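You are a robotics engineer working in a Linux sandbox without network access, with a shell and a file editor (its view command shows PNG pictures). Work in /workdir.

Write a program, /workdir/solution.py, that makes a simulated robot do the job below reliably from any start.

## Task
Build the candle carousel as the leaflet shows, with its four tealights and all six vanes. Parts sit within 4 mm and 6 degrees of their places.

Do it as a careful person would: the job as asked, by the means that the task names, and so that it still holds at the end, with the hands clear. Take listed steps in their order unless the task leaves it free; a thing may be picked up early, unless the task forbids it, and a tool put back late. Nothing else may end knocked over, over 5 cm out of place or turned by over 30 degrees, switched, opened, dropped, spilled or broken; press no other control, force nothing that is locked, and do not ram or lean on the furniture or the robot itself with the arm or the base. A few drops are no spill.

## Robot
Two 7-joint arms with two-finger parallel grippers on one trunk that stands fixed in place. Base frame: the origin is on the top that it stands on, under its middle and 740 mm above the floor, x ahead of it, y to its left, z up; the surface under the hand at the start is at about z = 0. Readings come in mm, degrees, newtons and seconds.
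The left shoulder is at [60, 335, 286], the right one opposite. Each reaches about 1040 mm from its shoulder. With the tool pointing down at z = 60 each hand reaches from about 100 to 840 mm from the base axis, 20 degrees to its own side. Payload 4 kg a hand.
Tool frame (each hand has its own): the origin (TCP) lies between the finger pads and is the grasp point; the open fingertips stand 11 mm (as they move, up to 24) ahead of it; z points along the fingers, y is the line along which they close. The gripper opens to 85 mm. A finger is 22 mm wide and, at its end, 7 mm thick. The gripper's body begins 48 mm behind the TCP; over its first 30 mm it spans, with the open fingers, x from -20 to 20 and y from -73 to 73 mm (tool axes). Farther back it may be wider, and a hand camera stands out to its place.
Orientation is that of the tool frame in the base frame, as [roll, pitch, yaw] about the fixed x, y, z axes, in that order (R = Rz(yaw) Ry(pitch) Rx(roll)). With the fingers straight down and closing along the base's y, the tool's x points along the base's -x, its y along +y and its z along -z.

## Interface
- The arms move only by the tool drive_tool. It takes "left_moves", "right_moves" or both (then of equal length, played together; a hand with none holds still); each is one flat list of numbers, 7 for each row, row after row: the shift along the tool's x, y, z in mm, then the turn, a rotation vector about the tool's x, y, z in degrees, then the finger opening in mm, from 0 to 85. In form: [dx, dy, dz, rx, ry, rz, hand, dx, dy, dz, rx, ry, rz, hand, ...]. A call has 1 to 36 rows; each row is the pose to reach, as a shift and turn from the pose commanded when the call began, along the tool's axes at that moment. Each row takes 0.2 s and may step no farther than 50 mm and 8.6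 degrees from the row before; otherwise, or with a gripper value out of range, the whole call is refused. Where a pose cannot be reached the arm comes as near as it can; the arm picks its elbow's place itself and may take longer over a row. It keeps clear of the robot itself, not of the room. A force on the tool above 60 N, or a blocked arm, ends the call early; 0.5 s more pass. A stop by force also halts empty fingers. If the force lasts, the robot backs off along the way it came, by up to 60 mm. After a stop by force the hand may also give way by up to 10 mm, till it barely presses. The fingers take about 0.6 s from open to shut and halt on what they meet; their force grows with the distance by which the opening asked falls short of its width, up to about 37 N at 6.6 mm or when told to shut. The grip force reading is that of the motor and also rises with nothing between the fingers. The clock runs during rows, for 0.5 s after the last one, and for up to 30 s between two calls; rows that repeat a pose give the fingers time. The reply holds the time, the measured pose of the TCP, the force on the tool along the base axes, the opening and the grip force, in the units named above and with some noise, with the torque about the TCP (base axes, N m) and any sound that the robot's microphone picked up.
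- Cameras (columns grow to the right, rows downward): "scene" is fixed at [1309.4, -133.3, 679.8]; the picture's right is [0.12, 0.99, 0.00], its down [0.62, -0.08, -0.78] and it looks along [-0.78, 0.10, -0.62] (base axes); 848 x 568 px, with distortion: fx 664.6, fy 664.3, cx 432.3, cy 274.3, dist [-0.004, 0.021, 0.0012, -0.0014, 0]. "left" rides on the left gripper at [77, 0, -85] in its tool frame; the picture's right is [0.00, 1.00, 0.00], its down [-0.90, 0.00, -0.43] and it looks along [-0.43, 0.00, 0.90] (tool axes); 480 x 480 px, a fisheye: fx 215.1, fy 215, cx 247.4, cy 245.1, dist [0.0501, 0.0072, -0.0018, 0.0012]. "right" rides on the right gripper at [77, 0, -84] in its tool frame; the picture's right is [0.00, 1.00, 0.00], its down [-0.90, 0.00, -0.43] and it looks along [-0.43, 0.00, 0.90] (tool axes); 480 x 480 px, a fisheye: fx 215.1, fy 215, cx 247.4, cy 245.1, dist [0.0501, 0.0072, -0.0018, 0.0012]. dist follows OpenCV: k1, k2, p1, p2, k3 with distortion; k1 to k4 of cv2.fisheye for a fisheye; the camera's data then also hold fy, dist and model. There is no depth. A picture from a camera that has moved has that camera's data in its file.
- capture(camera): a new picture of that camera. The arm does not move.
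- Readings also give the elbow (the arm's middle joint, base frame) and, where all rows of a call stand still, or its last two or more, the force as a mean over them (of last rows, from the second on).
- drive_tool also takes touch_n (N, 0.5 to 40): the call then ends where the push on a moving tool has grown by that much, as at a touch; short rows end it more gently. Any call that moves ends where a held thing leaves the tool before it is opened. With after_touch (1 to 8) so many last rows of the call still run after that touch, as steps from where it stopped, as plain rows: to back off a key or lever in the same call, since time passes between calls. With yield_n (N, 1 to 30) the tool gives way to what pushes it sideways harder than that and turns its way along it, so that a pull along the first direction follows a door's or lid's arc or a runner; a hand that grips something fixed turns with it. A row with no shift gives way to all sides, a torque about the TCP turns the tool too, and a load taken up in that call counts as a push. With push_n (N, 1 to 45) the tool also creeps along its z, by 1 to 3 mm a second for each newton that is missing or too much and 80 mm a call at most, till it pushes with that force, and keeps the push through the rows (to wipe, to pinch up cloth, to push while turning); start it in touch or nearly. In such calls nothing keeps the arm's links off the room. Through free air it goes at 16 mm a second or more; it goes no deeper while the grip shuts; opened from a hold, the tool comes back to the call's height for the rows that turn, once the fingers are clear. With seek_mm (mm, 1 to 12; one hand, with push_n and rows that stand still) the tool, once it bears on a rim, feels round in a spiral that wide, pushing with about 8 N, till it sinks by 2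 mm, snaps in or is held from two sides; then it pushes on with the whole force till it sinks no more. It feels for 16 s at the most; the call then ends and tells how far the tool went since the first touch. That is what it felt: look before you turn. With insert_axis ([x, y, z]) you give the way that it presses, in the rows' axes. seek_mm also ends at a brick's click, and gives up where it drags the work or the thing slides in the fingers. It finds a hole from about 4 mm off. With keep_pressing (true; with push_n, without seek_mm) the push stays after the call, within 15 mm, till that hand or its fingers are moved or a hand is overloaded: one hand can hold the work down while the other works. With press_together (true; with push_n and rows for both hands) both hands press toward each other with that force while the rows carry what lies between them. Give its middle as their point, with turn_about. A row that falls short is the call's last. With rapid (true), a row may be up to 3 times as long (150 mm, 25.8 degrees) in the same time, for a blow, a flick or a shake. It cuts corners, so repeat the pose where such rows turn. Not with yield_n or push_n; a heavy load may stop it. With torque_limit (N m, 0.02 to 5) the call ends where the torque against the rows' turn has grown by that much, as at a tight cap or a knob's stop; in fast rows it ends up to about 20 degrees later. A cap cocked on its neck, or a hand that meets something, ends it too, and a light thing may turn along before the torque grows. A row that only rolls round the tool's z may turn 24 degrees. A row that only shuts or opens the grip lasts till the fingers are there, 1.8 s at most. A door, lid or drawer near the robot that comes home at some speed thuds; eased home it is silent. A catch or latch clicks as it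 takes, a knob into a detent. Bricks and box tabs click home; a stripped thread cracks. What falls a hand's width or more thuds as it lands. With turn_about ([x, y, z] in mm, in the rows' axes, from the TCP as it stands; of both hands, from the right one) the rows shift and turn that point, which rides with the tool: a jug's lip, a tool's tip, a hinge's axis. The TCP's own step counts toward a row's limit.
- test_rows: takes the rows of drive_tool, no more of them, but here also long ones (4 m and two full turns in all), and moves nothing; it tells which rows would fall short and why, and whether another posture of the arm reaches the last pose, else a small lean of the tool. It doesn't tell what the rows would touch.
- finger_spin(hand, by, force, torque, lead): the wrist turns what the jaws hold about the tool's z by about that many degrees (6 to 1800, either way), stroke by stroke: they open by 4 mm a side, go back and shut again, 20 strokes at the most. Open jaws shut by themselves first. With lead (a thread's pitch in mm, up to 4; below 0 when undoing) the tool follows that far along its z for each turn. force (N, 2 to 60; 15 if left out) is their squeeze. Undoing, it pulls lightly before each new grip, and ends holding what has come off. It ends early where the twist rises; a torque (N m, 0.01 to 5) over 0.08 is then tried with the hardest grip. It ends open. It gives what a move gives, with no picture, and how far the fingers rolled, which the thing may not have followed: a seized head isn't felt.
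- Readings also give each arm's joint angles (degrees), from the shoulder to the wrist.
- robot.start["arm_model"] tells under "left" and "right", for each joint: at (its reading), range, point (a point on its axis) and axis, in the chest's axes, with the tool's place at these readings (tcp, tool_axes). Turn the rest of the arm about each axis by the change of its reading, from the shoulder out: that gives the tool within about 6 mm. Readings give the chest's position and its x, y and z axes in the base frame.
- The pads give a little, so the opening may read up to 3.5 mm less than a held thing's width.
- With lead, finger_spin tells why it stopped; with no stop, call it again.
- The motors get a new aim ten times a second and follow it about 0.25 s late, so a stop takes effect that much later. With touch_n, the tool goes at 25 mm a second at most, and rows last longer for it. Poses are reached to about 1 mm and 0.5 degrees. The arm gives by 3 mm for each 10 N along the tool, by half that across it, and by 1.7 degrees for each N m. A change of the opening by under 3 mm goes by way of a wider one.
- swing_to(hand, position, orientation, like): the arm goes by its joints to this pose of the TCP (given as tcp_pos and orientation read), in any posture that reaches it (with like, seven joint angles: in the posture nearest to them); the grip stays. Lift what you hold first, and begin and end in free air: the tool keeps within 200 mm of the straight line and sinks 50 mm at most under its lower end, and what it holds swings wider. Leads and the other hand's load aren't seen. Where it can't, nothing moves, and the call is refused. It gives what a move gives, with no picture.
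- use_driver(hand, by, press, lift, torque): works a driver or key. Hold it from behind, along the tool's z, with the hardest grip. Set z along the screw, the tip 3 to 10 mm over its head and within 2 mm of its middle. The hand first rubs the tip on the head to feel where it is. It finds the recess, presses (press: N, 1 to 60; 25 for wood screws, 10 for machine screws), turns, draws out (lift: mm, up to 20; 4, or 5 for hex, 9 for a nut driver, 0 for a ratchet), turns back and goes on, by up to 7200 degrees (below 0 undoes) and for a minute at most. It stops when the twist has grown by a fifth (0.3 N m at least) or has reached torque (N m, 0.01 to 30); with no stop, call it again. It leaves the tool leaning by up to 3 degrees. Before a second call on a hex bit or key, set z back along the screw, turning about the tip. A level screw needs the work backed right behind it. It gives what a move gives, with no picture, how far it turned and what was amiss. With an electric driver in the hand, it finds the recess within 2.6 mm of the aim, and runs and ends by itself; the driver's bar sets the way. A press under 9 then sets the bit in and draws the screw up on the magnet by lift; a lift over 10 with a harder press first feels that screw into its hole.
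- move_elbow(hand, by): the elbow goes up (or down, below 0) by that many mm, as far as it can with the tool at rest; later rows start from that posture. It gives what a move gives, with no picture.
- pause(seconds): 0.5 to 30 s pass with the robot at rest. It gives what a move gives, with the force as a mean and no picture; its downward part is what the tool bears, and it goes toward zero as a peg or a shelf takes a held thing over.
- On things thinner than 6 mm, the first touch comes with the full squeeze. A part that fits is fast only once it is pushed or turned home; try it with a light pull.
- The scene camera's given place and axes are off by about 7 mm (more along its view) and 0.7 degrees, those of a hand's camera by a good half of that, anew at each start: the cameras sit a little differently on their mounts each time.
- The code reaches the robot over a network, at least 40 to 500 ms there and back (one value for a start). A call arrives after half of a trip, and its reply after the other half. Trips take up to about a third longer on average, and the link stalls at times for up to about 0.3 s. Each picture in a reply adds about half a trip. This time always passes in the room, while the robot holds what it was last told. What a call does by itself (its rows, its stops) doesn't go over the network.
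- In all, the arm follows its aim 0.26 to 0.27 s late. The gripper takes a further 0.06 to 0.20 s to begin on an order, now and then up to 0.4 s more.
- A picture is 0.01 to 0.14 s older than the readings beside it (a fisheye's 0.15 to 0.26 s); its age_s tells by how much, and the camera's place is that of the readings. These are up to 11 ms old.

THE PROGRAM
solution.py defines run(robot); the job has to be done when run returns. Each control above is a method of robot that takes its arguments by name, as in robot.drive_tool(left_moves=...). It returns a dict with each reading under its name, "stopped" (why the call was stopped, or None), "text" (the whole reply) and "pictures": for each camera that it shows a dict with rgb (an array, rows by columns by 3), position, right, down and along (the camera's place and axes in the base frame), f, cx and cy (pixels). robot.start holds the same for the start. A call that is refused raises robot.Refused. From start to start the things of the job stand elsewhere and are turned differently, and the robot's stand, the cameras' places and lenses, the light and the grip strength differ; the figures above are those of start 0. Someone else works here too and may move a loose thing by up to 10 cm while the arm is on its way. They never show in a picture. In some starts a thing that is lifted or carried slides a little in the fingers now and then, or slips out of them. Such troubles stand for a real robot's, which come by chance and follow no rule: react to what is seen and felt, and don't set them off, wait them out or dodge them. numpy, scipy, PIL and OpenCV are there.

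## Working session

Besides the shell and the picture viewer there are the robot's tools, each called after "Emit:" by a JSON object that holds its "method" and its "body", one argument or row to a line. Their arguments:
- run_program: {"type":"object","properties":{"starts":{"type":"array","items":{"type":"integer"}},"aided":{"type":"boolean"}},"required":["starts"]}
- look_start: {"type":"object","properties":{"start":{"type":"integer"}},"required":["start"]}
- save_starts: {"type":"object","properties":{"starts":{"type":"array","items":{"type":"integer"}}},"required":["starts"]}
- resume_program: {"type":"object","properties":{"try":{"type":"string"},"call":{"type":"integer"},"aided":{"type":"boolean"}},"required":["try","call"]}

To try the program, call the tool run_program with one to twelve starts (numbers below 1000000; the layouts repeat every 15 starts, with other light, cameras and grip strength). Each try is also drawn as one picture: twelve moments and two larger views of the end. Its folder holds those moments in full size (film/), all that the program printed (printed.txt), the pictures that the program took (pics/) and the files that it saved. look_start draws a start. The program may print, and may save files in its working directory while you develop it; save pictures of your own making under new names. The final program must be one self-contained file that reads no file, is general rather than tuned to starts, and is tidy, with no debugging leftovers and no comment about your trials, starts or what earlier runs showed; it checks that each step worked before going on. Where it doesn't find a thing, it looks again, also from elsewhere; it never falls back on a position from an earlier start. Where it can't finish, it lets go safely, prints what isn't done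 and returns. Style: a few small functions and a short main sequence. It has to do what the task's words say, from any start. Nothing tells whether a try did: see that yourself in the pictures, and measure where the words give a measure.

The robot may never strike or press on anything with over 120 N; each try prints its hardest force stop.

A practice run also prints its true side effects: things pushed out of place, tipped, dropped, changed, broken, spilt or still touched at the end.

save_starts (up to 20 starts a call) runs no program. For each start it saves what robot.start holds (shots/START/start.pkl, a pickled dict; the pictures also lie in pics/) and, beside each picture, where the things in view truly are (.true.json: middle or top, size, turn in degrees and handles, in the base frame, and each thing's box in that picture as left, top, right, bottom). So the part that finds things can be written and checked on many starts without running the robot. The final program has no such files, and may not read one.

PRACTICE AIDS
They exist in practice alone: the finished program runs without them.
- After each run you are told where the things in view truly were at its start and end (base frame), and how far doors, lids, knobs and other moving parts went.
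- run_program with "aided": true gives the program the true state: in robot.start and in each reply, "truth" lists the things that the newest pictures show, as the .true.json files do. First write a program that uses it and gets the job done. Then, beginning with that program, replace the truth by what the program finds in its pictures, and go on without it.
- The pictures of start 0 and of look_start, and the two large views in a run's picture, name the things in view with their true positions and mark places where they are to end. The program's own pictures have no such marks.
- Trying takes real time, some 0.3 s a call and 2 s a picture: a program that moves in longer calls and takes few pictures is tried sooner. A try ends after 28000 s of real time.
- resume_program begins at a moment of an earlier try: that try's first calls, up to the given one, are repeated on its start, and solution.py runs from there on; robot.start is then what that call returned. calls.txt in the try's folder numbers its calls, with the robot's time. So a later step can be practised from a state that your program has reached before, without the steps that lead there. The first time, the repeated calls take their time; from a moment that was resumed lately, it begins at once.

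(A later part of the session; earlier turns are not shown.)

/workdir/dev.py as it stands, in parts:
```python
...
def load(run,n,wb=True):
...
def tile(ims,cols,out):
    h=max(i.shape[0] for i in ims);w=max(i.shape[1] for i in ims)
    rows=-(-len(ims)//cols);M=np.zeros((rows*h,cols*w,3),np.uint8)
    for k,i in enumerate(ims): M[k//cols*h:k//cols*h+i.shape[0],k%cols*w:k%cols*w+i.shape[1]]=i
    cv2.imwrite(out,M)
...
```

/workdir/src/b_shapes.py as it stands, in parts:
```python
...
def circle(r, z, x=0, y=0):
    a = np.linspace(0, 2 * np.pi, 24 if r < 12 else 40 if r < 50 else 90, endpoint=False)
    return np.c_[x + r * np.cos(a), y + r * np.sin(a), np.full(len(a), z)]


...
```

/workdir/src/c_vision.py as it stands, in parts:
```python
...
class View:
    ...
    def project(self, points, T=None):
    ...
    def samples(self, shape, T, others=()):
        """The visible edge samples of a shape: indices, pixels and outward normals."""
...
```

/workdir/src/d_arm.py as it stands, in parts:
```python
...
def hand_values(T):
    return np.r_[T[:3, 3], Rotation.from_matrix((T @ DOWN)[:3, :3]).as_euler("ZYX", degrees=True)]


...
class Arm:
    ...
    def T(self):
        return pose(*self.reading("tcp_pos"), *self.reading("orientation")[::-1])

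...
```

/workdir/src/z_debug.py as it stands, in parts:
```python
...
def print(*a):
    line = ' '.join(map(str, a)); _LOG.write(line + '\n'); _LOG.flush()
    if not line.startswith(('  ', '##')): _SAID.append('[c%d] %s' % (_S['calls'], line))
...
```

```bash
cd /workdir; for f in runs/019_*/log.txt runs/020_*/log.txt runs/016_*/log.txt; do echo -n "$(echo $f | cut -c6-8,15-17): "; awk '/^## sight/{p=substr($5,1,1); printf " %s",p} /^## short/{printf "%s",($3+0>5)?"x":"o"} /^## touched/{printf "T"}' $f | tr ' ' '\n' | grep "^p" | tr '\n' ' '; done; echo; diff <(sed -n '/def edges/,/return steps/p' src_v19/c_vision.py) <(sed -n '/def edges/,/return steps/p' src/c_vision.py); diff src_v19/b_shapes.py src/b_shapes.py | grep "^[<>]" | cut -c1-150 | head -30; cat > t.py <<'EOF'
from dev import *
ims=[]
for n in (26,28,29):
    d=load('021_start210',n); b=d['bodies'][0]; base=d['bodies'][1]
    for v in d['views']:
        c=v.project(b.T[None,:3,3])[0]; sc=7; x0,y0=(c-(32,30)).astype(int)
        im=cv2.resize(v.rgb[y0:y0+64,x0:x0+64,::-1].clip(0,255).astype(np.uint8),None,fx=sc,fy=sc,interpolation=cv2.INTER_CUBIC); im=(255*(im/255.)**0.7).astype(np.uint8)
        for B,o,col in ((b,[base],(0,255,0)),(base,[b],(255,255,0))):
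            for u,w in v.samples(B.shape,B.T,o+d['others'])[1]: cv2.circle(im,(int((u-x0+.5)*sc),int((w-y0+.5)*sc)),1,col,-1)
        ims.append(im)
    print(n,[(hand_values(v.grippers[0].T).round().tolist()) for v in d['views']])
tile(ims[::2]+ims[1::2],3,'v/a.png')
EOF
OMP_NUM_THREADS=1 python3 t.py
```

```text
019100: pxo po 019101: po po 019102: 019104: 019105: po po 019107: po po 020120: po po 020123: 020126: po pxo 020128: 020131: 020134: po po 01610/: po po 01613/: po po 01614/: po po 0162/l: pxxx po po 0163/l: po pxo 0165/l: po po 0167/l: pxo 0168/l: po po 
13c13
<         quality = (contrast ** 2 / (contrast ** 2 + 0.1 ** 2)
---
>         quality = (contrast ** 2 / (contrast ** 2 + 0.08 ** 2)
< RED, BROWN, DOWEL, WOOD, BRASS, ANY = 1, 22, 29, 34, 40, np.nan    # hues
> RED, BROWN, DOWEL, WOOD, BRASS, METAL, ANY = range(7)    # colours
> HUES = (1, 22, 29, 34, 40)    # of the first five
> WALNUT = (1.4, 1, 0.74)    # the base's red, green and blue under neutral light
<         self.main_hue = next((hue for _, hue in solids if not np.isnan(hue)), ANY)
>         self.main_hue = next((hue for _, hue in solids if hue < METAL), ANY)
<             for triangle in corners[hull.simplices]:
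>             for triangle, face in zip(corners[hull.simplices], faces):
<                 patches += [(p, hue) for p in random.dirichlet((1, 1, 1), count) @ triangle]
>                 patches += [(p, face[:3], hue) for p in random.dirichlet((1, 1, 1), count) @ triangle]
<                     edges.append((a, b, n, m, n + m, hue, False))
>                     edges.append((a, b, n, m, n + m, ANY if hue == METAL else hue, False))
<         self.patches, self.patch_hue = map(np.array, zip(*patches))    # points on the faces
>         self.patches, self.patch_normal, self.patch_hue = map(np.array, zip(*patches))    # points on the faces
>         self.sides = np.c_[np.ones(len(samples)), over(self.outward, 0.3), over(-self.outward, 0.3)]
<     def distance(self, points):
<         """A lower bound of the distance from the solids to the nearest of the points."""
<         return min((points @ p[:, :3].T + p[:, 3]).max(1).min() for p in self.planes)
>     def gaps(self, points):
>         """A lower bound of each point's distance from the solids."""
>         return np.min([(points @ p[:, :3].T + p[:, 3]).max(1) for p in self.planes], axis=0)
<     return apply(pose(z=18, roll=25), corners)
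>     return apply(pose(z=18, roll=27), corners)
< TEALIGHT = Shape([(rod(19, 0, 15.5), ANY), (rod(17.8, 15.5, 15.9), RED)],
> TEALIGHT = Shape([(rod(19, 0, 15.5), METAL), (rod(17.8, 12, 15.9), RED)],
26 [[436.0, 54.0, 170.0, 10.0, -15.0, 0.0], [587.0, -147.0, 196.0, 120.0, -25.0, -0.0]]
28 [[440.0, 53.0, 169.0, 10.0, -15.0, 0.0], [587.0, -147.0, 196.0, 120.0, -25.0, -0.0]]
29 [[439.0, 53.0, 169.0, 11.0, -16.0, 0.0], [587.0, -147.0, 196.0, 120.0, -25.0, -0.0]]
```

View /workdir/v/a.png

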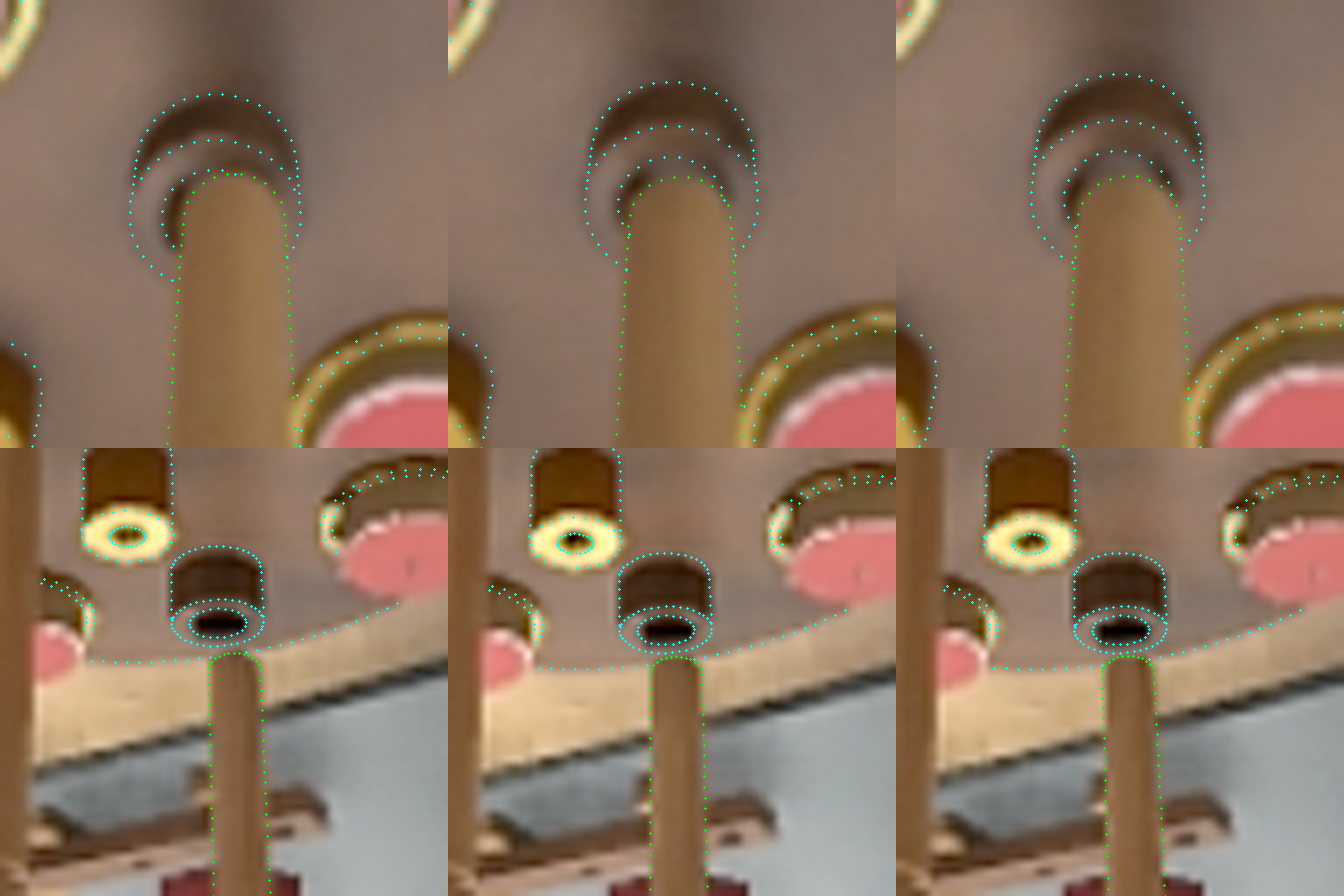

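```bash
cd /workdir && wc -l src/*.py solution.py && ls runs | tail -5 && cat final.sh build.sh && nproc
```

```text
    87 src/a_geom.py
   159 src/b_shapes.py
   315 src/c_vision.py
   413 src/d_arm.py
   161 src/e_work.py
   465 src/f_grasp.py
   133 src/z_debug.py
  1719 solution.py
  3452 total
021_start220
021_start221
021_start222
021_start223
021_start224
# sh final.sh : the clean program
cd /workdir; cat src/[a-y]_*.py | grep -v '#D$' | python3 -c "
import sys,re
s=sys.stdin.read(); s=re.sub(r'\n{4,}','\n\n\n',s).rstrip()+'\n'; sys.stdout.write(s)" > solution.py
python3 -m py_compile solution.py; wc solution.py
# [DROPS='[{...}]'] sh build.sh [checkpoint file]
cd /workdir; cat src/[a-z]_*.py > solution.py
if [ -n "$DROPS" ]; then sed -i "s/^_DROPS = .*# DROPS/_DROPS = $DROPS/" solution.py; fi
if [ -n "$CAP" ]; then sed -i "s/^_CAP = .*# CAP/_CAP = $CAP/" solution.py; fi
if [ -n "$1" ]; then echo "_RESUME = pickle.loads(base64.b64decode('$(base64 -w0 $1)'))" >> solution.py; else echo "_RESUME = None" >> solution.py; fi
python3 -m py_compile solution.py
2
```

```bash
cd /workdir && cat src/a_geom.py src/b_shapes.py
```

```text
"""Builds the candle carousel: tealights and posts, spindle, bridge, hub, vanes.

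Every part has a small solid model. Its edges are fitted to the pictures of the hand
cameras where it lies, while it is held and after it is let go, so that each grasp and each
insertion is aimed by what was just seen and is checked afterwards. One hand works while the
other watches from the side. Units are mm, degrees and newtons.
"""
import collections
import contextlib
import functools
import itertools

import cv2
import numpy as np
from scipy.spatial import ConvexHull, cKDTree
from scipy.spatial.transform import Rotation

inv, norm = np.linalg.inv, np.linalg.norm
random = np.random.default_rng(0)


# ------------------------------------------------------------------ geometry
# A pose is a 4 x 4 matrix. These helpers also take and give stacks of poses.

def rigid(shift, turn):
    T = np.zeros((*shift.shape[:-1], 4, 4))
    T[..., :3, :3], T[..., :3, 3], T[..., 3, 3] = turn.as_matrix(), shift, 1
    return T


def pose(x=0, y=0, z=0, yaw=0, pitch=0, roll=0):
    v = np.stack(np.broadcast_arrays(x, y, z, yaw, pitch, roll), -1).astype(float)
    return rigid(v[..., :3], Rotation.from_euler("ZYX", v[..., 3:], degrees=True))


def twist(v):
    """The pose for a shift and a rotation vector."""
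    v = np.array(v, float)
    return rigid(v[..., :3], Rotation.from_rotvec(v[..., 3:], degrees=True))


def untwist(T):
    return np.r_[T[:3, 3], Rotation.from_matrix(T[:3, :3]).as_rotvec(degrees=True)]


def apply(T, points):
    moved = np.atleast_2d(points) @ T[..., :3, :3].swapaxes(-1, -2) + T[..., None, :3, 3]
    return moved[..., 0, :] if np.ndim(points) == 1 else moved


def shifted(T, by):
    return pose(*np.transpose(by)) @ T


def unit(v):
    return v / (norm(v, axis=-1, keepdims=True) + 1e-12)


def bearing(v):
    return np.degrees(np.arctan2(v[..., 1], v[..., 0]))


def toward(angle):
    return np.array([np.cos(np.radians(angle)), np.sin(np.radians(angle)), 0])


def wrap(angle, period=360):
    return (angle + period / 2) % period - period / 2


def tilt(T):
    return np.degrees(np.arccos(np.clip(T[..., 2, 2], -1, 1)))


def over(value, limit):
    return np.maximum(0, value - limit)


def grid(*axes):
    return np.array(list(itertools.product(*axes)), float)


def span(half, step):
    n = int(round(half / step))
    return np.arange(-n, n + 1) * float(step)


# ------------------------------------------------------------------ shapes

RED, BROWN, DOWEL, WOOD, BRASS, METAL, ANY = range(7)    # colours
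HUES = (1, 22, 29, 34, 40)    # of the first five
WALNUT = (1.4, 1, 0.74)    # the base's red, green and blue under neutral light


def circle(r, z, x=0, y=0):
    a = np.linspace(0, 2 * np.pi, 24 if r < 12 else 40 if r < 50 else 90, endpoint=False)
    return np.c_[x + r * np.cos(a), y + r * np.sin(a), np.full(len(a), z)]


def rod(r, z0, z1, x=0, y=0):
    return np.r_[circle(r, z0, x, y), circle(r, z1, x, y)]


def box(xs, ys, zs):
    return grid(xs, ys, zs)


class Shape:
    """Convex solids, each with a hue, and level outlines whose left side is the darker.

    The probe is a point that shows the shape's main hue. The shape looks the same after a
    turn by its period about z; a round one has none. Upright on its mat, it is hidden up to
    the height of its holder.
    """

    def __init__(self, solids, outlines=(), name="", probe=(0, 0, 0), period=0, holder=-1):
        self.name, self.probe, self.period, self.holder = name, probe, period, holder
        self.main_hue = next((hue for _, hue in solids if hue < METAL), ANY)
        self.planes, self.balls, edges, patches = [], [], [], []
        for corners, hue in solids:
            hull = ConvexHull(corners)
            faces = hull.equations
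            self.planes.append(np.unique(faces.round(4), axis=0))
            middle = corners.mean(0)
            self.balls.append((middle, norm(corners - middle, axis=1).max()))
            for triangle, face in zip(corners[hull.simplices], faces):
                count = random.poisson(norm(np.cross(*np.diff(triangle, axis=0))) / 80)
                patches += [(p, face[:3], hue) for p in random.dirichlet((1, 1, 1), count) @ triangle]
            for i, k in itertools.product(range(len(faces)), range(3)):
                j = hull.neighbors[i, k]
                if i < j and faces[i, :3] @ faces[j, :3] < 0.9995:
                    a, b = corners[np.delete(hull.simplices[i], k)]
                    n, m = faces[i, :3], faces[j, :3]
                    edges.append((a, b, n, m, n + m, ANY if hue == METAL else hue, False))
        up = np.array([0, 0, 1.0])
        for line in outlines:
            for a, b in zip(line, np.roll(line, -1, axis=0)):
                edges.append((a, b, up, up, np.cross(b - a, up), ANY, True))
        samples = []
        for a, b, n, m, out, hue, drawn in edges:
            count = max(1, int(round(norm(b - a) / 3)))
            for t in (np.arange(count) + 0.5) / count:
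                samples.append((a + t * (b - a), unit(b - a), n, m, unit(out), hue, drawn))
        (self.points, self.along, self.face_a, self.face_b, self.outward,
         self.hue, self.drawn) = map(np.array, zip(*samples))
        self.patches, self.patch_normal, self.patch_hue = map(np.array, zip(*patches))    # points on the faces
        self.sides = np.c_[np.ones(len(samples)), over(self.outward, 0.3), over(-self.outward, 0.3)]
        self.sharp = self.drawn | ((self.face_a * self.face_b).sum(1) < 0.7)
        self.corners = box(*zip(self.points.min(0), self.points.max(0)))
        self.middle = self.corners.mean(0)
        self.marks = self.corners if period else self.corners[:2] * (0, 0, 1)    # they tell poses apart
        self.outline = np.vstack([c[::1 + len(c) // 30] for c, _ in solids] + [self.points[::60]])

    def facing(self, eye):
        """The edge samples that are outlines or creases as seen from the eye."""
        ray = unit(eye - self.points)
        a, b = (ray * self.face_a).sum(1), (ray * self.face_b).sum(1)
        return np.flatnonzero((a * b < 0) | (self.sharp & (np.minimum(a, b) > 0.12)))

    def hides(self, points, eye):
        """Which points lie behind or within the solids as seen from the eye."""
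        hidden = np.zeros(len(points), bool)
        rays = unit(points - eye)
        for planes, (middle, radius) in zip(self.planes, self.balls):
            near = np.flatnonzero((rays @ (middle - eye)) ** 2 > norm(middle - eye) ** 2 - radius ** 2)
            if len(near) == 0:
                continue
            start = points[near] @ planes[:, :3].T + planes[:, 3] + 0.25
            slope = (eye - points[near]) @ planes[:, :3].T
            t = -start / np.where(abs(slope) < 1e-9, 1e-9, slope)
            enter = np.where(slope <= -1e-9, t, 0).max(1, initial=0)
            leave = np.where(slope > -1e-9, t, 1).min(1, initial=1)
            hidden[near] |= enter < leave
        return hidden

    def gaps(self, points):
        """A lower bound of each point's distance from the solids."""
        return np.min([(points @ p[:, :3].T + p[:, 3]).max(1) for p in self.planes], axis=0)


def slot(angle):
    corners = [[SLOT + dx * 6.3, dy * 3.8, 20] for dx, dy in ((-1, -1), (1, -1), (1, 1), (-1, 1))]
    return apply(pose(yaw=angle), corners)


def blade():
    outline = [(32, 6), (89, 18), (95.5, 11), (98, 3)]
    corners = [(x, s * y, z) for x, y in outline for s in (-1, 1) for z in (-1.2, 1.2)]
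    return apply(pose(z=18, roll=27), corners)


def fingertip(opening):
    """How far the fingertips stand ahead of the TCP."""
    return np.sqrt(57 ** 2 - (opening / 2 - 6) ** 2) - 33


@functools.cache
def gripper(opening, with_camera=True):
    tip, y = fingertip(opening), opening / 2
    solids = [box((-20, 20), (-40, 40), (-78, -48)), rod(46, -310, -90),
              box((-66, -38), (-16, 16), (-115, -82))]
    for side in ([1, 1, 1], [1, -1, 1]):
        solids.append(np.r_[box((-11.5, 11.5), (y, y + 8), [tip + 0.5]),
                            box((-11.5, 11.5), (y, y + 15), [tip - 38])] * side)
        solids.append(np.r_[box((-19, 19), (y + 1, y + 30), [tip - 33]),
                            box((-20, 20), (6, 54 + y / 2), (-78, -55))] * side)
    if with_camera:
        solids.append(box((58, 104), (-18, 18), (-125, -76)))
    return Shape([(corners, ANY) for corners in solids])


SPAN, SLOT, MAT = 58, 20, 9    # socket and slot distances from the axis; the mats' thickness
RINGS = [76 * toward(a)[:2] for a in (50, 130, 230, 310)]
HEXAGON = [34.64 * toward(a)[:2] for a in range(30, 390, 60)]

BASE = Shape([(rod(105, 0, 18), BROWN), (rod(11, 18, 42), BRASS)]
             + [(rod(12.5, 18, 35, x), BROWN) for x in (-SPAN, SPAN)],
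             [circle(4.3, 42)] + [circle(7.8, 35, x) for x in (-SPAN, SPAN)]
             + [circle(20.5, 24, *c) for c in RINGS] + [circle(23, 24, *c)[::-1] for c in RINGS],
             name="base", probe=(0, 40, 18), period=180)
POST = Shape([(np.r_[circle(5.5, 0), rod(7, 1.5, 128)], DOWEL), (rod(4.5, 128, 143), DOWEL)],
             name="post", probe=(0, 0, 70), holder=23)
TEALIGHT = Shape([(rod(19, 0, 15.5), METAL), (rod(17.8, 12, 15.9), RED)],
                 name="tealight", probe=(8, 0, 16))
SPINDLE = Shape([(rod(2.5, 0, 22), ANY), (rod(38, 22, 27), WOOD), (rod(7, 27, 104.5), DOWEL),
                 (rod(3, 104.5, 170), ANY)],
                name="spindle", probe=(0, 0, 90), holder=31)
BRIDGE = Shape([(box((-72, 72), (-11, 11), (0, 12)), BROWN)],
               [circle(5, 12, -SPAN), circle(4, 12), circle(5, 12, SPAN)],
               name="bridge", probe=(20, 0, 12), period=180)
HUB = Shape([(np.array([(*c, z) for c in HEXAGON for z in (0, 20)]), RED),
             (np.r_[rod(8, 20, 44), circle(6, 46)], RED)],
            [slot(a) for a in range(0, 360, 60)],
            name="hub", probe=(0, 0, 46), period=60)
VANE = Shape([(np.r_[box((-5, 5), (-2.5, 2.5), [-2]), box((-6, 6), (-3.5, 3.5), (0, 12))], WOOD),
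              (box((-6, 36), (-3.5, 3.5), (12, 24)), WOOD), (blade(), WOOD)],
             name="vane", probe=(70, 0, 19), period=360, holder=23)
COLUMN = Shape([(rod(48, 0, 340), ANY)], name="column")    # what the arms and the mast stand on
HOLDERS = {    # what the parts are laid out in
    POST: Shape([(rod(14.5, MAT, 23), ANY)]), SPINDLE: Shape([(rod(10, MAT, 31), ANY)]),
    BRIDGE: Shape([(box((x - 5, x + 5), (-18, 18), (MAT, 21)), ANY) for x in (-36, 36)]),
    VANE: Shape([(box((-14, 14), (-23, 23), (MAT, 23)), ANY)]),
}
```

```bash
cd /workdir && cat src/c_vision.py
```

```text
# ------------------------------------------------------------------ vision

class Body:
    """A shape at a pose. A fit may move it by about `give`, along and about the axes of `frame`."""

    def __init__(self, shape, T, give=(0,) * 6, frame=None):
        self.shape, self.T, self.give = shape, T, np.array(give, float)
        self.frame = pose(*T[:3, 3]) if frame is None else frame
        self.support = self.all_round = 0.0

    @property
    def points(self):
        return apply(self.T, self.shape.points)

    @property
    def middle(self):
        return apply(self.T, self.shape.middle)

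    def hides(self, points, eye):
        return self.shape.hides(apply(inv(self.T), points), apply(inv(self.T), eye))

    def gaps(self, points):
        return self.shape.gaps(apply(inv(self.T), points))

    def moved(self, v):
        return self.frame @ twist(v) @ inv(self.frame) @ self.T


class View:
    """A picture of a fisheye hand camera, with the camera's pose."""

    def __init__(self, picture, hand, mount, gains=1):
        self.hand, self.lens = hand, picture
        u, _, v = np.linalg.svd(np.array([picture[k] for k in ("right", "down", "along")]).T)
        self.T = pose(*picture["position"])
        self.T[:3, :3] = u @ v
        self.T = self.T @ mount
        self.rgb = np.array(picture["rgb"], np.float32)
        red, green, blue = np.moveaxis(self.rgb, -1, 0)
        red += (red > 245) * over(green + 0.7 * (green - blue), red)    # overexposed wood would be yellow
        self.rgb *= gains
        h, s, v = cv2.split(cv2.cvtColor(cv2.GaussianBlur(self.rgb, (0, 0), 0.7) / 255, cv2.COLOR_RGB2HSV))
        self.colours = np.dstack([np.exp(-(wrap(h - hue) / 13) ** 2) * np.clip(s / 0.12 - 1, 0, 1) for hue in HUES]
                                 + [np.clip(np.minimum(0.46 - s, v - 0.45) / 0.15, 0, 1), np.ones_like(s)])
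        self.grippers, self.maps = [], {}

    @property
    def eye(self):
        return self.T[:3, 3]

    def project(self, points, T=None):
        T = (self.T if T is None else T).astype(points.dtype)
        x, y, z = np.tensordot(T[:3, :3].T, points - T[:3, 3], (1, -1))
        r = np.sqrt(x * x + y * y) + 1e-9
        angle = np.arctan2(r, z)
        square, (k1, k2, k3, k4) = np.minimum(angle, 1.4) ** 2, map(float, self.lens["dist"])
        scale = angle / r * (1 + square * (k1 + square * (k2 + square * (k3 + square * k4))))
        return np.stack([self.lens["f"] * scale * x + self.lens["cx"],
                         self.lens["fy"] * scale * y + self.lens["cy"]], -1)

    def inside(self, uv):
        size = np.array(self.rgb.shape[1::-1])
        return norm(uv - size / 2, axis=-1) < size.min() / 2 - 4

    def sees(self, points, others=()):
        hidden = np.any([body.hides(points, self.eye) for body in [*others, *self.grippers]], axis=0)
        return self.inside(self.project(points)) & ~hidden

    def at(self, image, uv, channel=slice(None)):
        u, v = np.moveaxis(np.rint(uv).astype(int), -1, 0)
        return image[v.clip(0, image.shape[0] - 1), u.clip(0, image.shape[1] - 1), channel]

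    def likeness(self, uv, hue):
        """How well the pixels match a colour, from 0 to 1."""
        return self.at(self.colours, uv, hue)

    def pixels(self, body, hue):
        """The colours that the picture shows on a body's faces of one hue."""
        points = apply(body.T, body.shape.patches[body.shape.patch_hue == hue])
        return self.at(self.rgb, self.project(points[self.sees(points, [body])]))

    def grain(self, blur):
        """Per pixel, the direction of the nearest edge as a double-angle vector, up to length 1."""
        if blur not in self.maps:
            image = cv2.GaussianBlur(np.log(self.rgb + 30), (0, 0), 0.6)
            gx, gy = (cv2.Sobel(image, cv2.CV_32F, i, 1 - i, scale=1 / 8) for i in (1, 0))
            xx, yy, xy = (cv2.GaussianBlur((a * b).sum(2), (0, 0), blur)
                          for a, b in ((gx, gx), (gy, gy), (gx, gy)))
            self.maps[blur] = np.dstack([xx - yy, 2 * xy]) / (xx + yy + 0.0015)[..., None]
        return self.maps[blur]

    def samples(self, shape, T, others=()):
        """The visible edge samples of a shape: indices, pixels and outward normals."""
        eye = apply(inv(T), self.eye)
        index = shape.facing(eye)
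        index = index[~shape.hides(shape.points[index], eye)]
        if tilt(T) < 8 and T[2, 3] > MAT - 2:
            index = index[apply(T, shape.points[index])[:, 2] > shape.holder]
        for other in [*others, *self.grippers]:
            index = index[~other.hides(apply(T, shape.points[index]), self.eye)]
        uv, ahead, out = (self.project(apply(T, shape.points[index] + 0.1 * d))
                          for d in (0, shape.along[index], shape.outward[index]))
        normal = unit(ahead - uv)[:, ::-1] * [1, -1]
        normal *= np.where(((out - uv) * normal).sum(1) < 0, -1, 1)[:, None]
        keep = self.inside(uv)
        return index[keep], uv[keep], normal[keep]

    def edges(self, shape, index, uv, normal, reach):
        """For each sample, the best edge along its normal: offset in pixels and quality."""
        steps = span(reach + 1, 0.25)
        profile = 0
        for side in (-0.8, 0, 0.8):
            q = (uv + side * normal[:, ::-1] * [1, -1])[:, None] + steps[:, None] * normal[:, None]
            profile += cv2.remap(self.rgb, q.astype(np.float32), None, cv2.INTER_CUBIC) / 3
        change, steps = profile[:, 4:] - profile[:, :-4], steps[2:-2]
        rise = np.where(shape.drawn[index, None], np.maximum(change @ [0.7, 0.7, 0.1], 0),
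                        norm(change, axis=2))
        contrast = rise / (profile[:, 2:-2].mean(2) + 30)
        within = uv[:, None] + (steps[:, None] - 1.5) * normal[:, None]
        quality = (contrast ** 2 / (contrast ** 2 + 0.08 ** 2)
                   * (0.15 + 0.85 * self.likeness(within, shape.hue[index, None])))
        peak = (rise[:, 1:-1] >= rise[:, :-2]) & (rise[:, 1:-1] > rise[:, 2:])
        best = (peak * (quality * np.exp(-0.7 * (steps / reach) ** 2))[:, 1:-1]).argmax(1) + 1
        rows = np.arange(len(uv))
        a, b, c = (rise[rows, best + k] for k in (-1, 0, 1))
        fine = np.clip(0.5 * (a - c) / np.minimum(a - 2 * b + c, -1e-6), -1, 1)
        return steps[best] + 0.25 * fine, quality[rows, best] * peak[rows, best - 1]


def shares(found, seen):
    """The share of a shape's edges that was found, and its mean with that on the weakest side."""
    share = found[..., 0] / (seen[0] + 3)
    prior = 0.05 * seen[0] + 1
    return share, (share + ((found + prior * share[..., None]) / (seen + prior)).min(-1)) / 2


def match(views, shape, T, poses, others=(), blur=1.2):
    """How well the shape's edges lie on the pictures' edges, for each of some poses near T."""
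    found, seen = np.zeros((len(poses), 7)), np.zeros(7)
    for view in views:
        index, _, normal = view.samples(shape, T, others)
        every = max(1, len(index) // 50)
        index, normal = index[::every], np.float32(normal[::every])
        uv = view.project(apply(np.float32(poses), np.float32(shape.points[index])))
        grain = view.at(view.grain(blur), uv)
        score = grain[..., 0] * (normal[:, 0] ** 2 - normal[:, 1] ** 2) + grain[..., 1] * 2 * normal.prod(1)
        colour = view.likeness(uv - (1 + blur) * normal, shape.hue[index])
        found += (over(score, 0) * (0.15 + 0.85 * colour)) @ shape.sides[index] * every
        seen += shape.sides[index].sum(0) * every
    return shares(found, seen)[1]


def best_apart(scores, marks, count, gap):
    """The indices of the best scores whose marks, a few points each, lie apart."""
    scores, chosen = scores.copy(), []
    while len(chosen) < count and (scores > -1).any():
        chosen.append(scores.argmax())
        scores[norm(marks - marks[chosen[-1]], axis=-1).max(1) < gap] = -1
    return chosen


def guesses(views, body, others, wide):
    """A few poses that suit the pictures, drawn from within `wide` times the body's give."""
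    moves = wide * body.give * random.uniform(-1, 1, (int(1000 * wide), 6))
    lever = norm(apply(inv(body.frame) @ body.T, body.shape.corners), axis=1).max()
    nudge = np.minimum(body.give / 2, np.repeat([1, 60 / lever], 3))
    for blur, count, scatter in ((1.8, 16, 1.2), (1.2, 8, 0.5), (1.2, 4, 0)):
        poses = body.moved(moves)
        scores = match(views, body.shape, body.T, poses, others, blur)
        best = best_apart(scores, apply(poses, body.shape.marks), count, 2.5)
        moves = np.repeat(moves[best], 80, axis=0)
        moves += scatter * nudge * random.normal(size=moves.shape)
    return poses[best]


def refine(views, bodies, others=(), camera_give=None, reaches=(2.5, 2, 1.5, 1.2, 1.2)):
    """Fits the bodies' poses to the edges, and with camera_give also each hand's camera.

    Sets each body's support, the share of its edges that were found. Returns the cameras'
    corrections by hand.
    """
    hands = sorted({view.hand for view in views})
    give = np.concatenate([b.give for b in bodies] + [camera_give or (0,) * 6] * len(hands))
    x = np.zeros((len(bodies) + len(hands), 6))
    starts = [Body(b.shape, b.T, frame=b.frame) for b in bodies]
    cameras = [view.T for view in views]
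    for reach in reaches:
        J, misses, weights, found = [], [], [], np.zeros((len(bodies), 2, 7))
        for (view, camera), (i, body) in itertools.product(zip(views, cameras), enumerate(bodies)):
            rest = [b for b in [*bodies, *others] if b is not body]
            index, uv, normal = view.samples(body.shape, body.T, rest)
            if len(index) == 0:
                continue
            miss, quality = view.edges(body.shape, index, uv, normal, reach)
            found[i] += [np.minimum(1, 2 * quality) * (abs(miss) < 0.9), np.ones(len(miss))] @ body.shape.sides[index]
            points, j = body.shape.points[index], len(bodies) + hands.index(view.hand)
            rows = np.zeros((len(index), *x.shape))
            for k, step in enumerate(0.01 * np.eye(6)):
                by_body = view.project(apply(starts[i].moved(x[i] + step), points))
                by_camera = view.project(apply(body.T, points), camera @ twist(x[j] + step))
                rows[:, i, k], rows[:, j, k] = (100 * ((q - uv) * normal).sum(1)
                                                for q in (by_body, by_camera))
            J.append(rows.reshape(len(index), -1) * give)
            misses.append(miss)
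            weights.append(quality)
        if not J:
            break
        J, miss, quality = np.vstack(J), np.concatenate(misses), np.concatenate(weights)
        known, step = x.ravel() / np.maximum(give, 1e-9), np.zeros(len(give))
        for _ in range(6):
            w = quality / (1 + ((miss - J @ step) / (0.35 * reach)) ** 2) ** 2
            step = np.linalg.solve(J.T * w @ J + np.eye(len(give)), J.T @ (w * miss) - known)
        x += (step * give).reshape(x.shape)
        for body, start, v, (good, seen) in zip(bodies, starts, x, found):
            body.T, (body.support, body.all_round) = start.moved(v), shares(good, seen)
        for view, camera in zip(views, cameras):
            view.T = camera @ twist(x[len(bodies) + hands.index(view.hand)])
    return {hand: twist(v) for hand, v in zip(hands, x[len(bodies):])}


def track(views, body, others=(), leaps=()):
    """Fits the body anew; while it is poorly supported, searches ever wider, and from some leaps away."""
    def fitted(T):
        trial = Body(body.shape, T, body.give, body.frame)
        refine(views, [trial], others)
        return trial

    def merit(trial):
        way = apply(trial.T, body.shape.corners) - apply(body.T, body.shape.corners)
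        return trial.support - 0.02 * np.sqrt(norm(way, axis=1).mean())

    best = fitted(body.T)
    for leap, wide, enough in [(np.zeros(6), 2, 0.88), *((v, 1.5, 0.84) for v in leaps), (np.zeros(6), 6, 0.65)]:
        if best.support < enough:
            start = Body(body.shape, body.moved(leap), body.give, body.frame)
            best = max([best, *map(fitted, guesses(views, start, others, wide))], key=merit)
    body.T, body.support, body.all_round = best.T, best.support, best.all_round
    return body


def resting(shape, T, up=0.1, rock=0.1):
    """A body that may have slid and turned on a level surface, and risen and rocked a little."""
    turn = 3 if shape.period or tilt(T) > 20 else 0
    return Body(shape, T, (3, 3, up, rock, rock, turn), pose(*apply(T, shape.probe)))


def sweep(views, shape, rest, spots):
    """Scores and poses of a shape that lies in one way with its probe over any spot, turned any way."""
    probe = apply(rest, shape.probe)
    spots = spots + [0, 0, probe[2]]
    hue = shape.main_hue if tilt(rest) < 45 else ANY
    spots = spots[np.max([v.likeness(v.project(spots), hue) * v.sees(spots) for v in views], axis=0) > 0.4]
    _, cells = np.unique((spots - spots.min(0, initial=2000))[:, :2] // 120, axis=0, return_inverse=True)
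    period = shape.period if abs(rest[2, 2]) > 0.99 else 360
    for cell in np.unique(cells):
        group = pose(*spots[cells == cell].T)
        for turned in pose(yaw=range(0, period or 1, 5)) @ pose(*-probe) @ rest:
            scores = match(views, shape, group.mean(0) @ turned, group @ turned, blur=1.8)
            best = np.argsort(-scores)[:12 if period else 60]
            yield scores[best], group[best] @ turned


def presence(views, body, others):
    """How much of a body's near side the pictures show in its colours; 0 where it is another part.

    A holder's edges pass for a vane and an empty ring for an upturned tealight, so these count little.
    """
    points, hues = apply(body.T, body.shape.patches), body.shape.patch_hue
    weights, shown, whole = np.where(hues == ANY, 0.5, 1), 0, 1e-6
    for other in others:
        if other.shape in COUNTS and (other.gaps(points) < 4).mean() > 0.4:
            return 0
        if other.shape in HOLDERS.values():
            weights[other.gaps(points) < 10] = 0.15
        if other.shape is BASE:
            in_ring = cKDTree(RINGS).query(apply(inv(other.T), points)[:, :2])[0] < 21
            weights[in_ring & (hues == METAL)] = 0.1
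    for view in views:
        like = weights * view.likeness(view.project(points), hues) * view.sees(points + (0, 0, 3), others)
        facing = (unit(apply(inv(body.T), view.eye) - body.shape.patches) * body.shape.patch_normal).sum(1)
        area = over(facing, 0) * ~body.hides(points, view.eye)
        shown, whole = shown + like @ area, whole + area.sum()
    return shown / whole


def find(views, shape, rests, spots, others=(), count=1, least=0.5, **give):
    """Up to count bodies of a shape that lie over some of the spots, the surest first."""
    @functools.cache
    def merit(body):
        return body.all_round * min(1, presence(views, body, others) / 0.72) ** 0.5

    likely, kept = [], []
    for swept in filter(None, (list(sweep(views, shape, rest, spots)) for rest in rests)):
        scores, poses = map(np.concatenate, zip(*swept))
        rough = {resting(shape, poses[i], **give): scores[i]
                 for i in best_apart(scores, apply(poses, shape.marks), 10 * count + 90 // len(rests), 10)}
        ranked = sorted(rough, key=lambda body: -rough[body] * presence(views, body, others) ** 0.5)
        likely += ranked[:5 * count + 36 // len(rests)]
    for body in likely:
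        refine(views, [body], others)
    marks = np.array([apply(body.T, shape.marks) for body in likely])
    found = [track(views, resting(shape, likely[i].T, **give), others)
             for i in best_apart(np.array([merit(body) for body in likely]), marks, 2 * count + 6, 6)]
    for body in sorted(found, key=merit, reverse=True):
        body.merit = merit(body)  #D
        if merit(body) >= least and presence(views, body, kept):
            kept.append(body)
    return kept[:count]


def spots_round(point, radius, levels=(0,)):
    spots = grid(span(radius, 4), span(radius, 4), levels)
    return spots[norm(spots[:, :2], axis=1) <= radius] + [*point[:2], 0]
```

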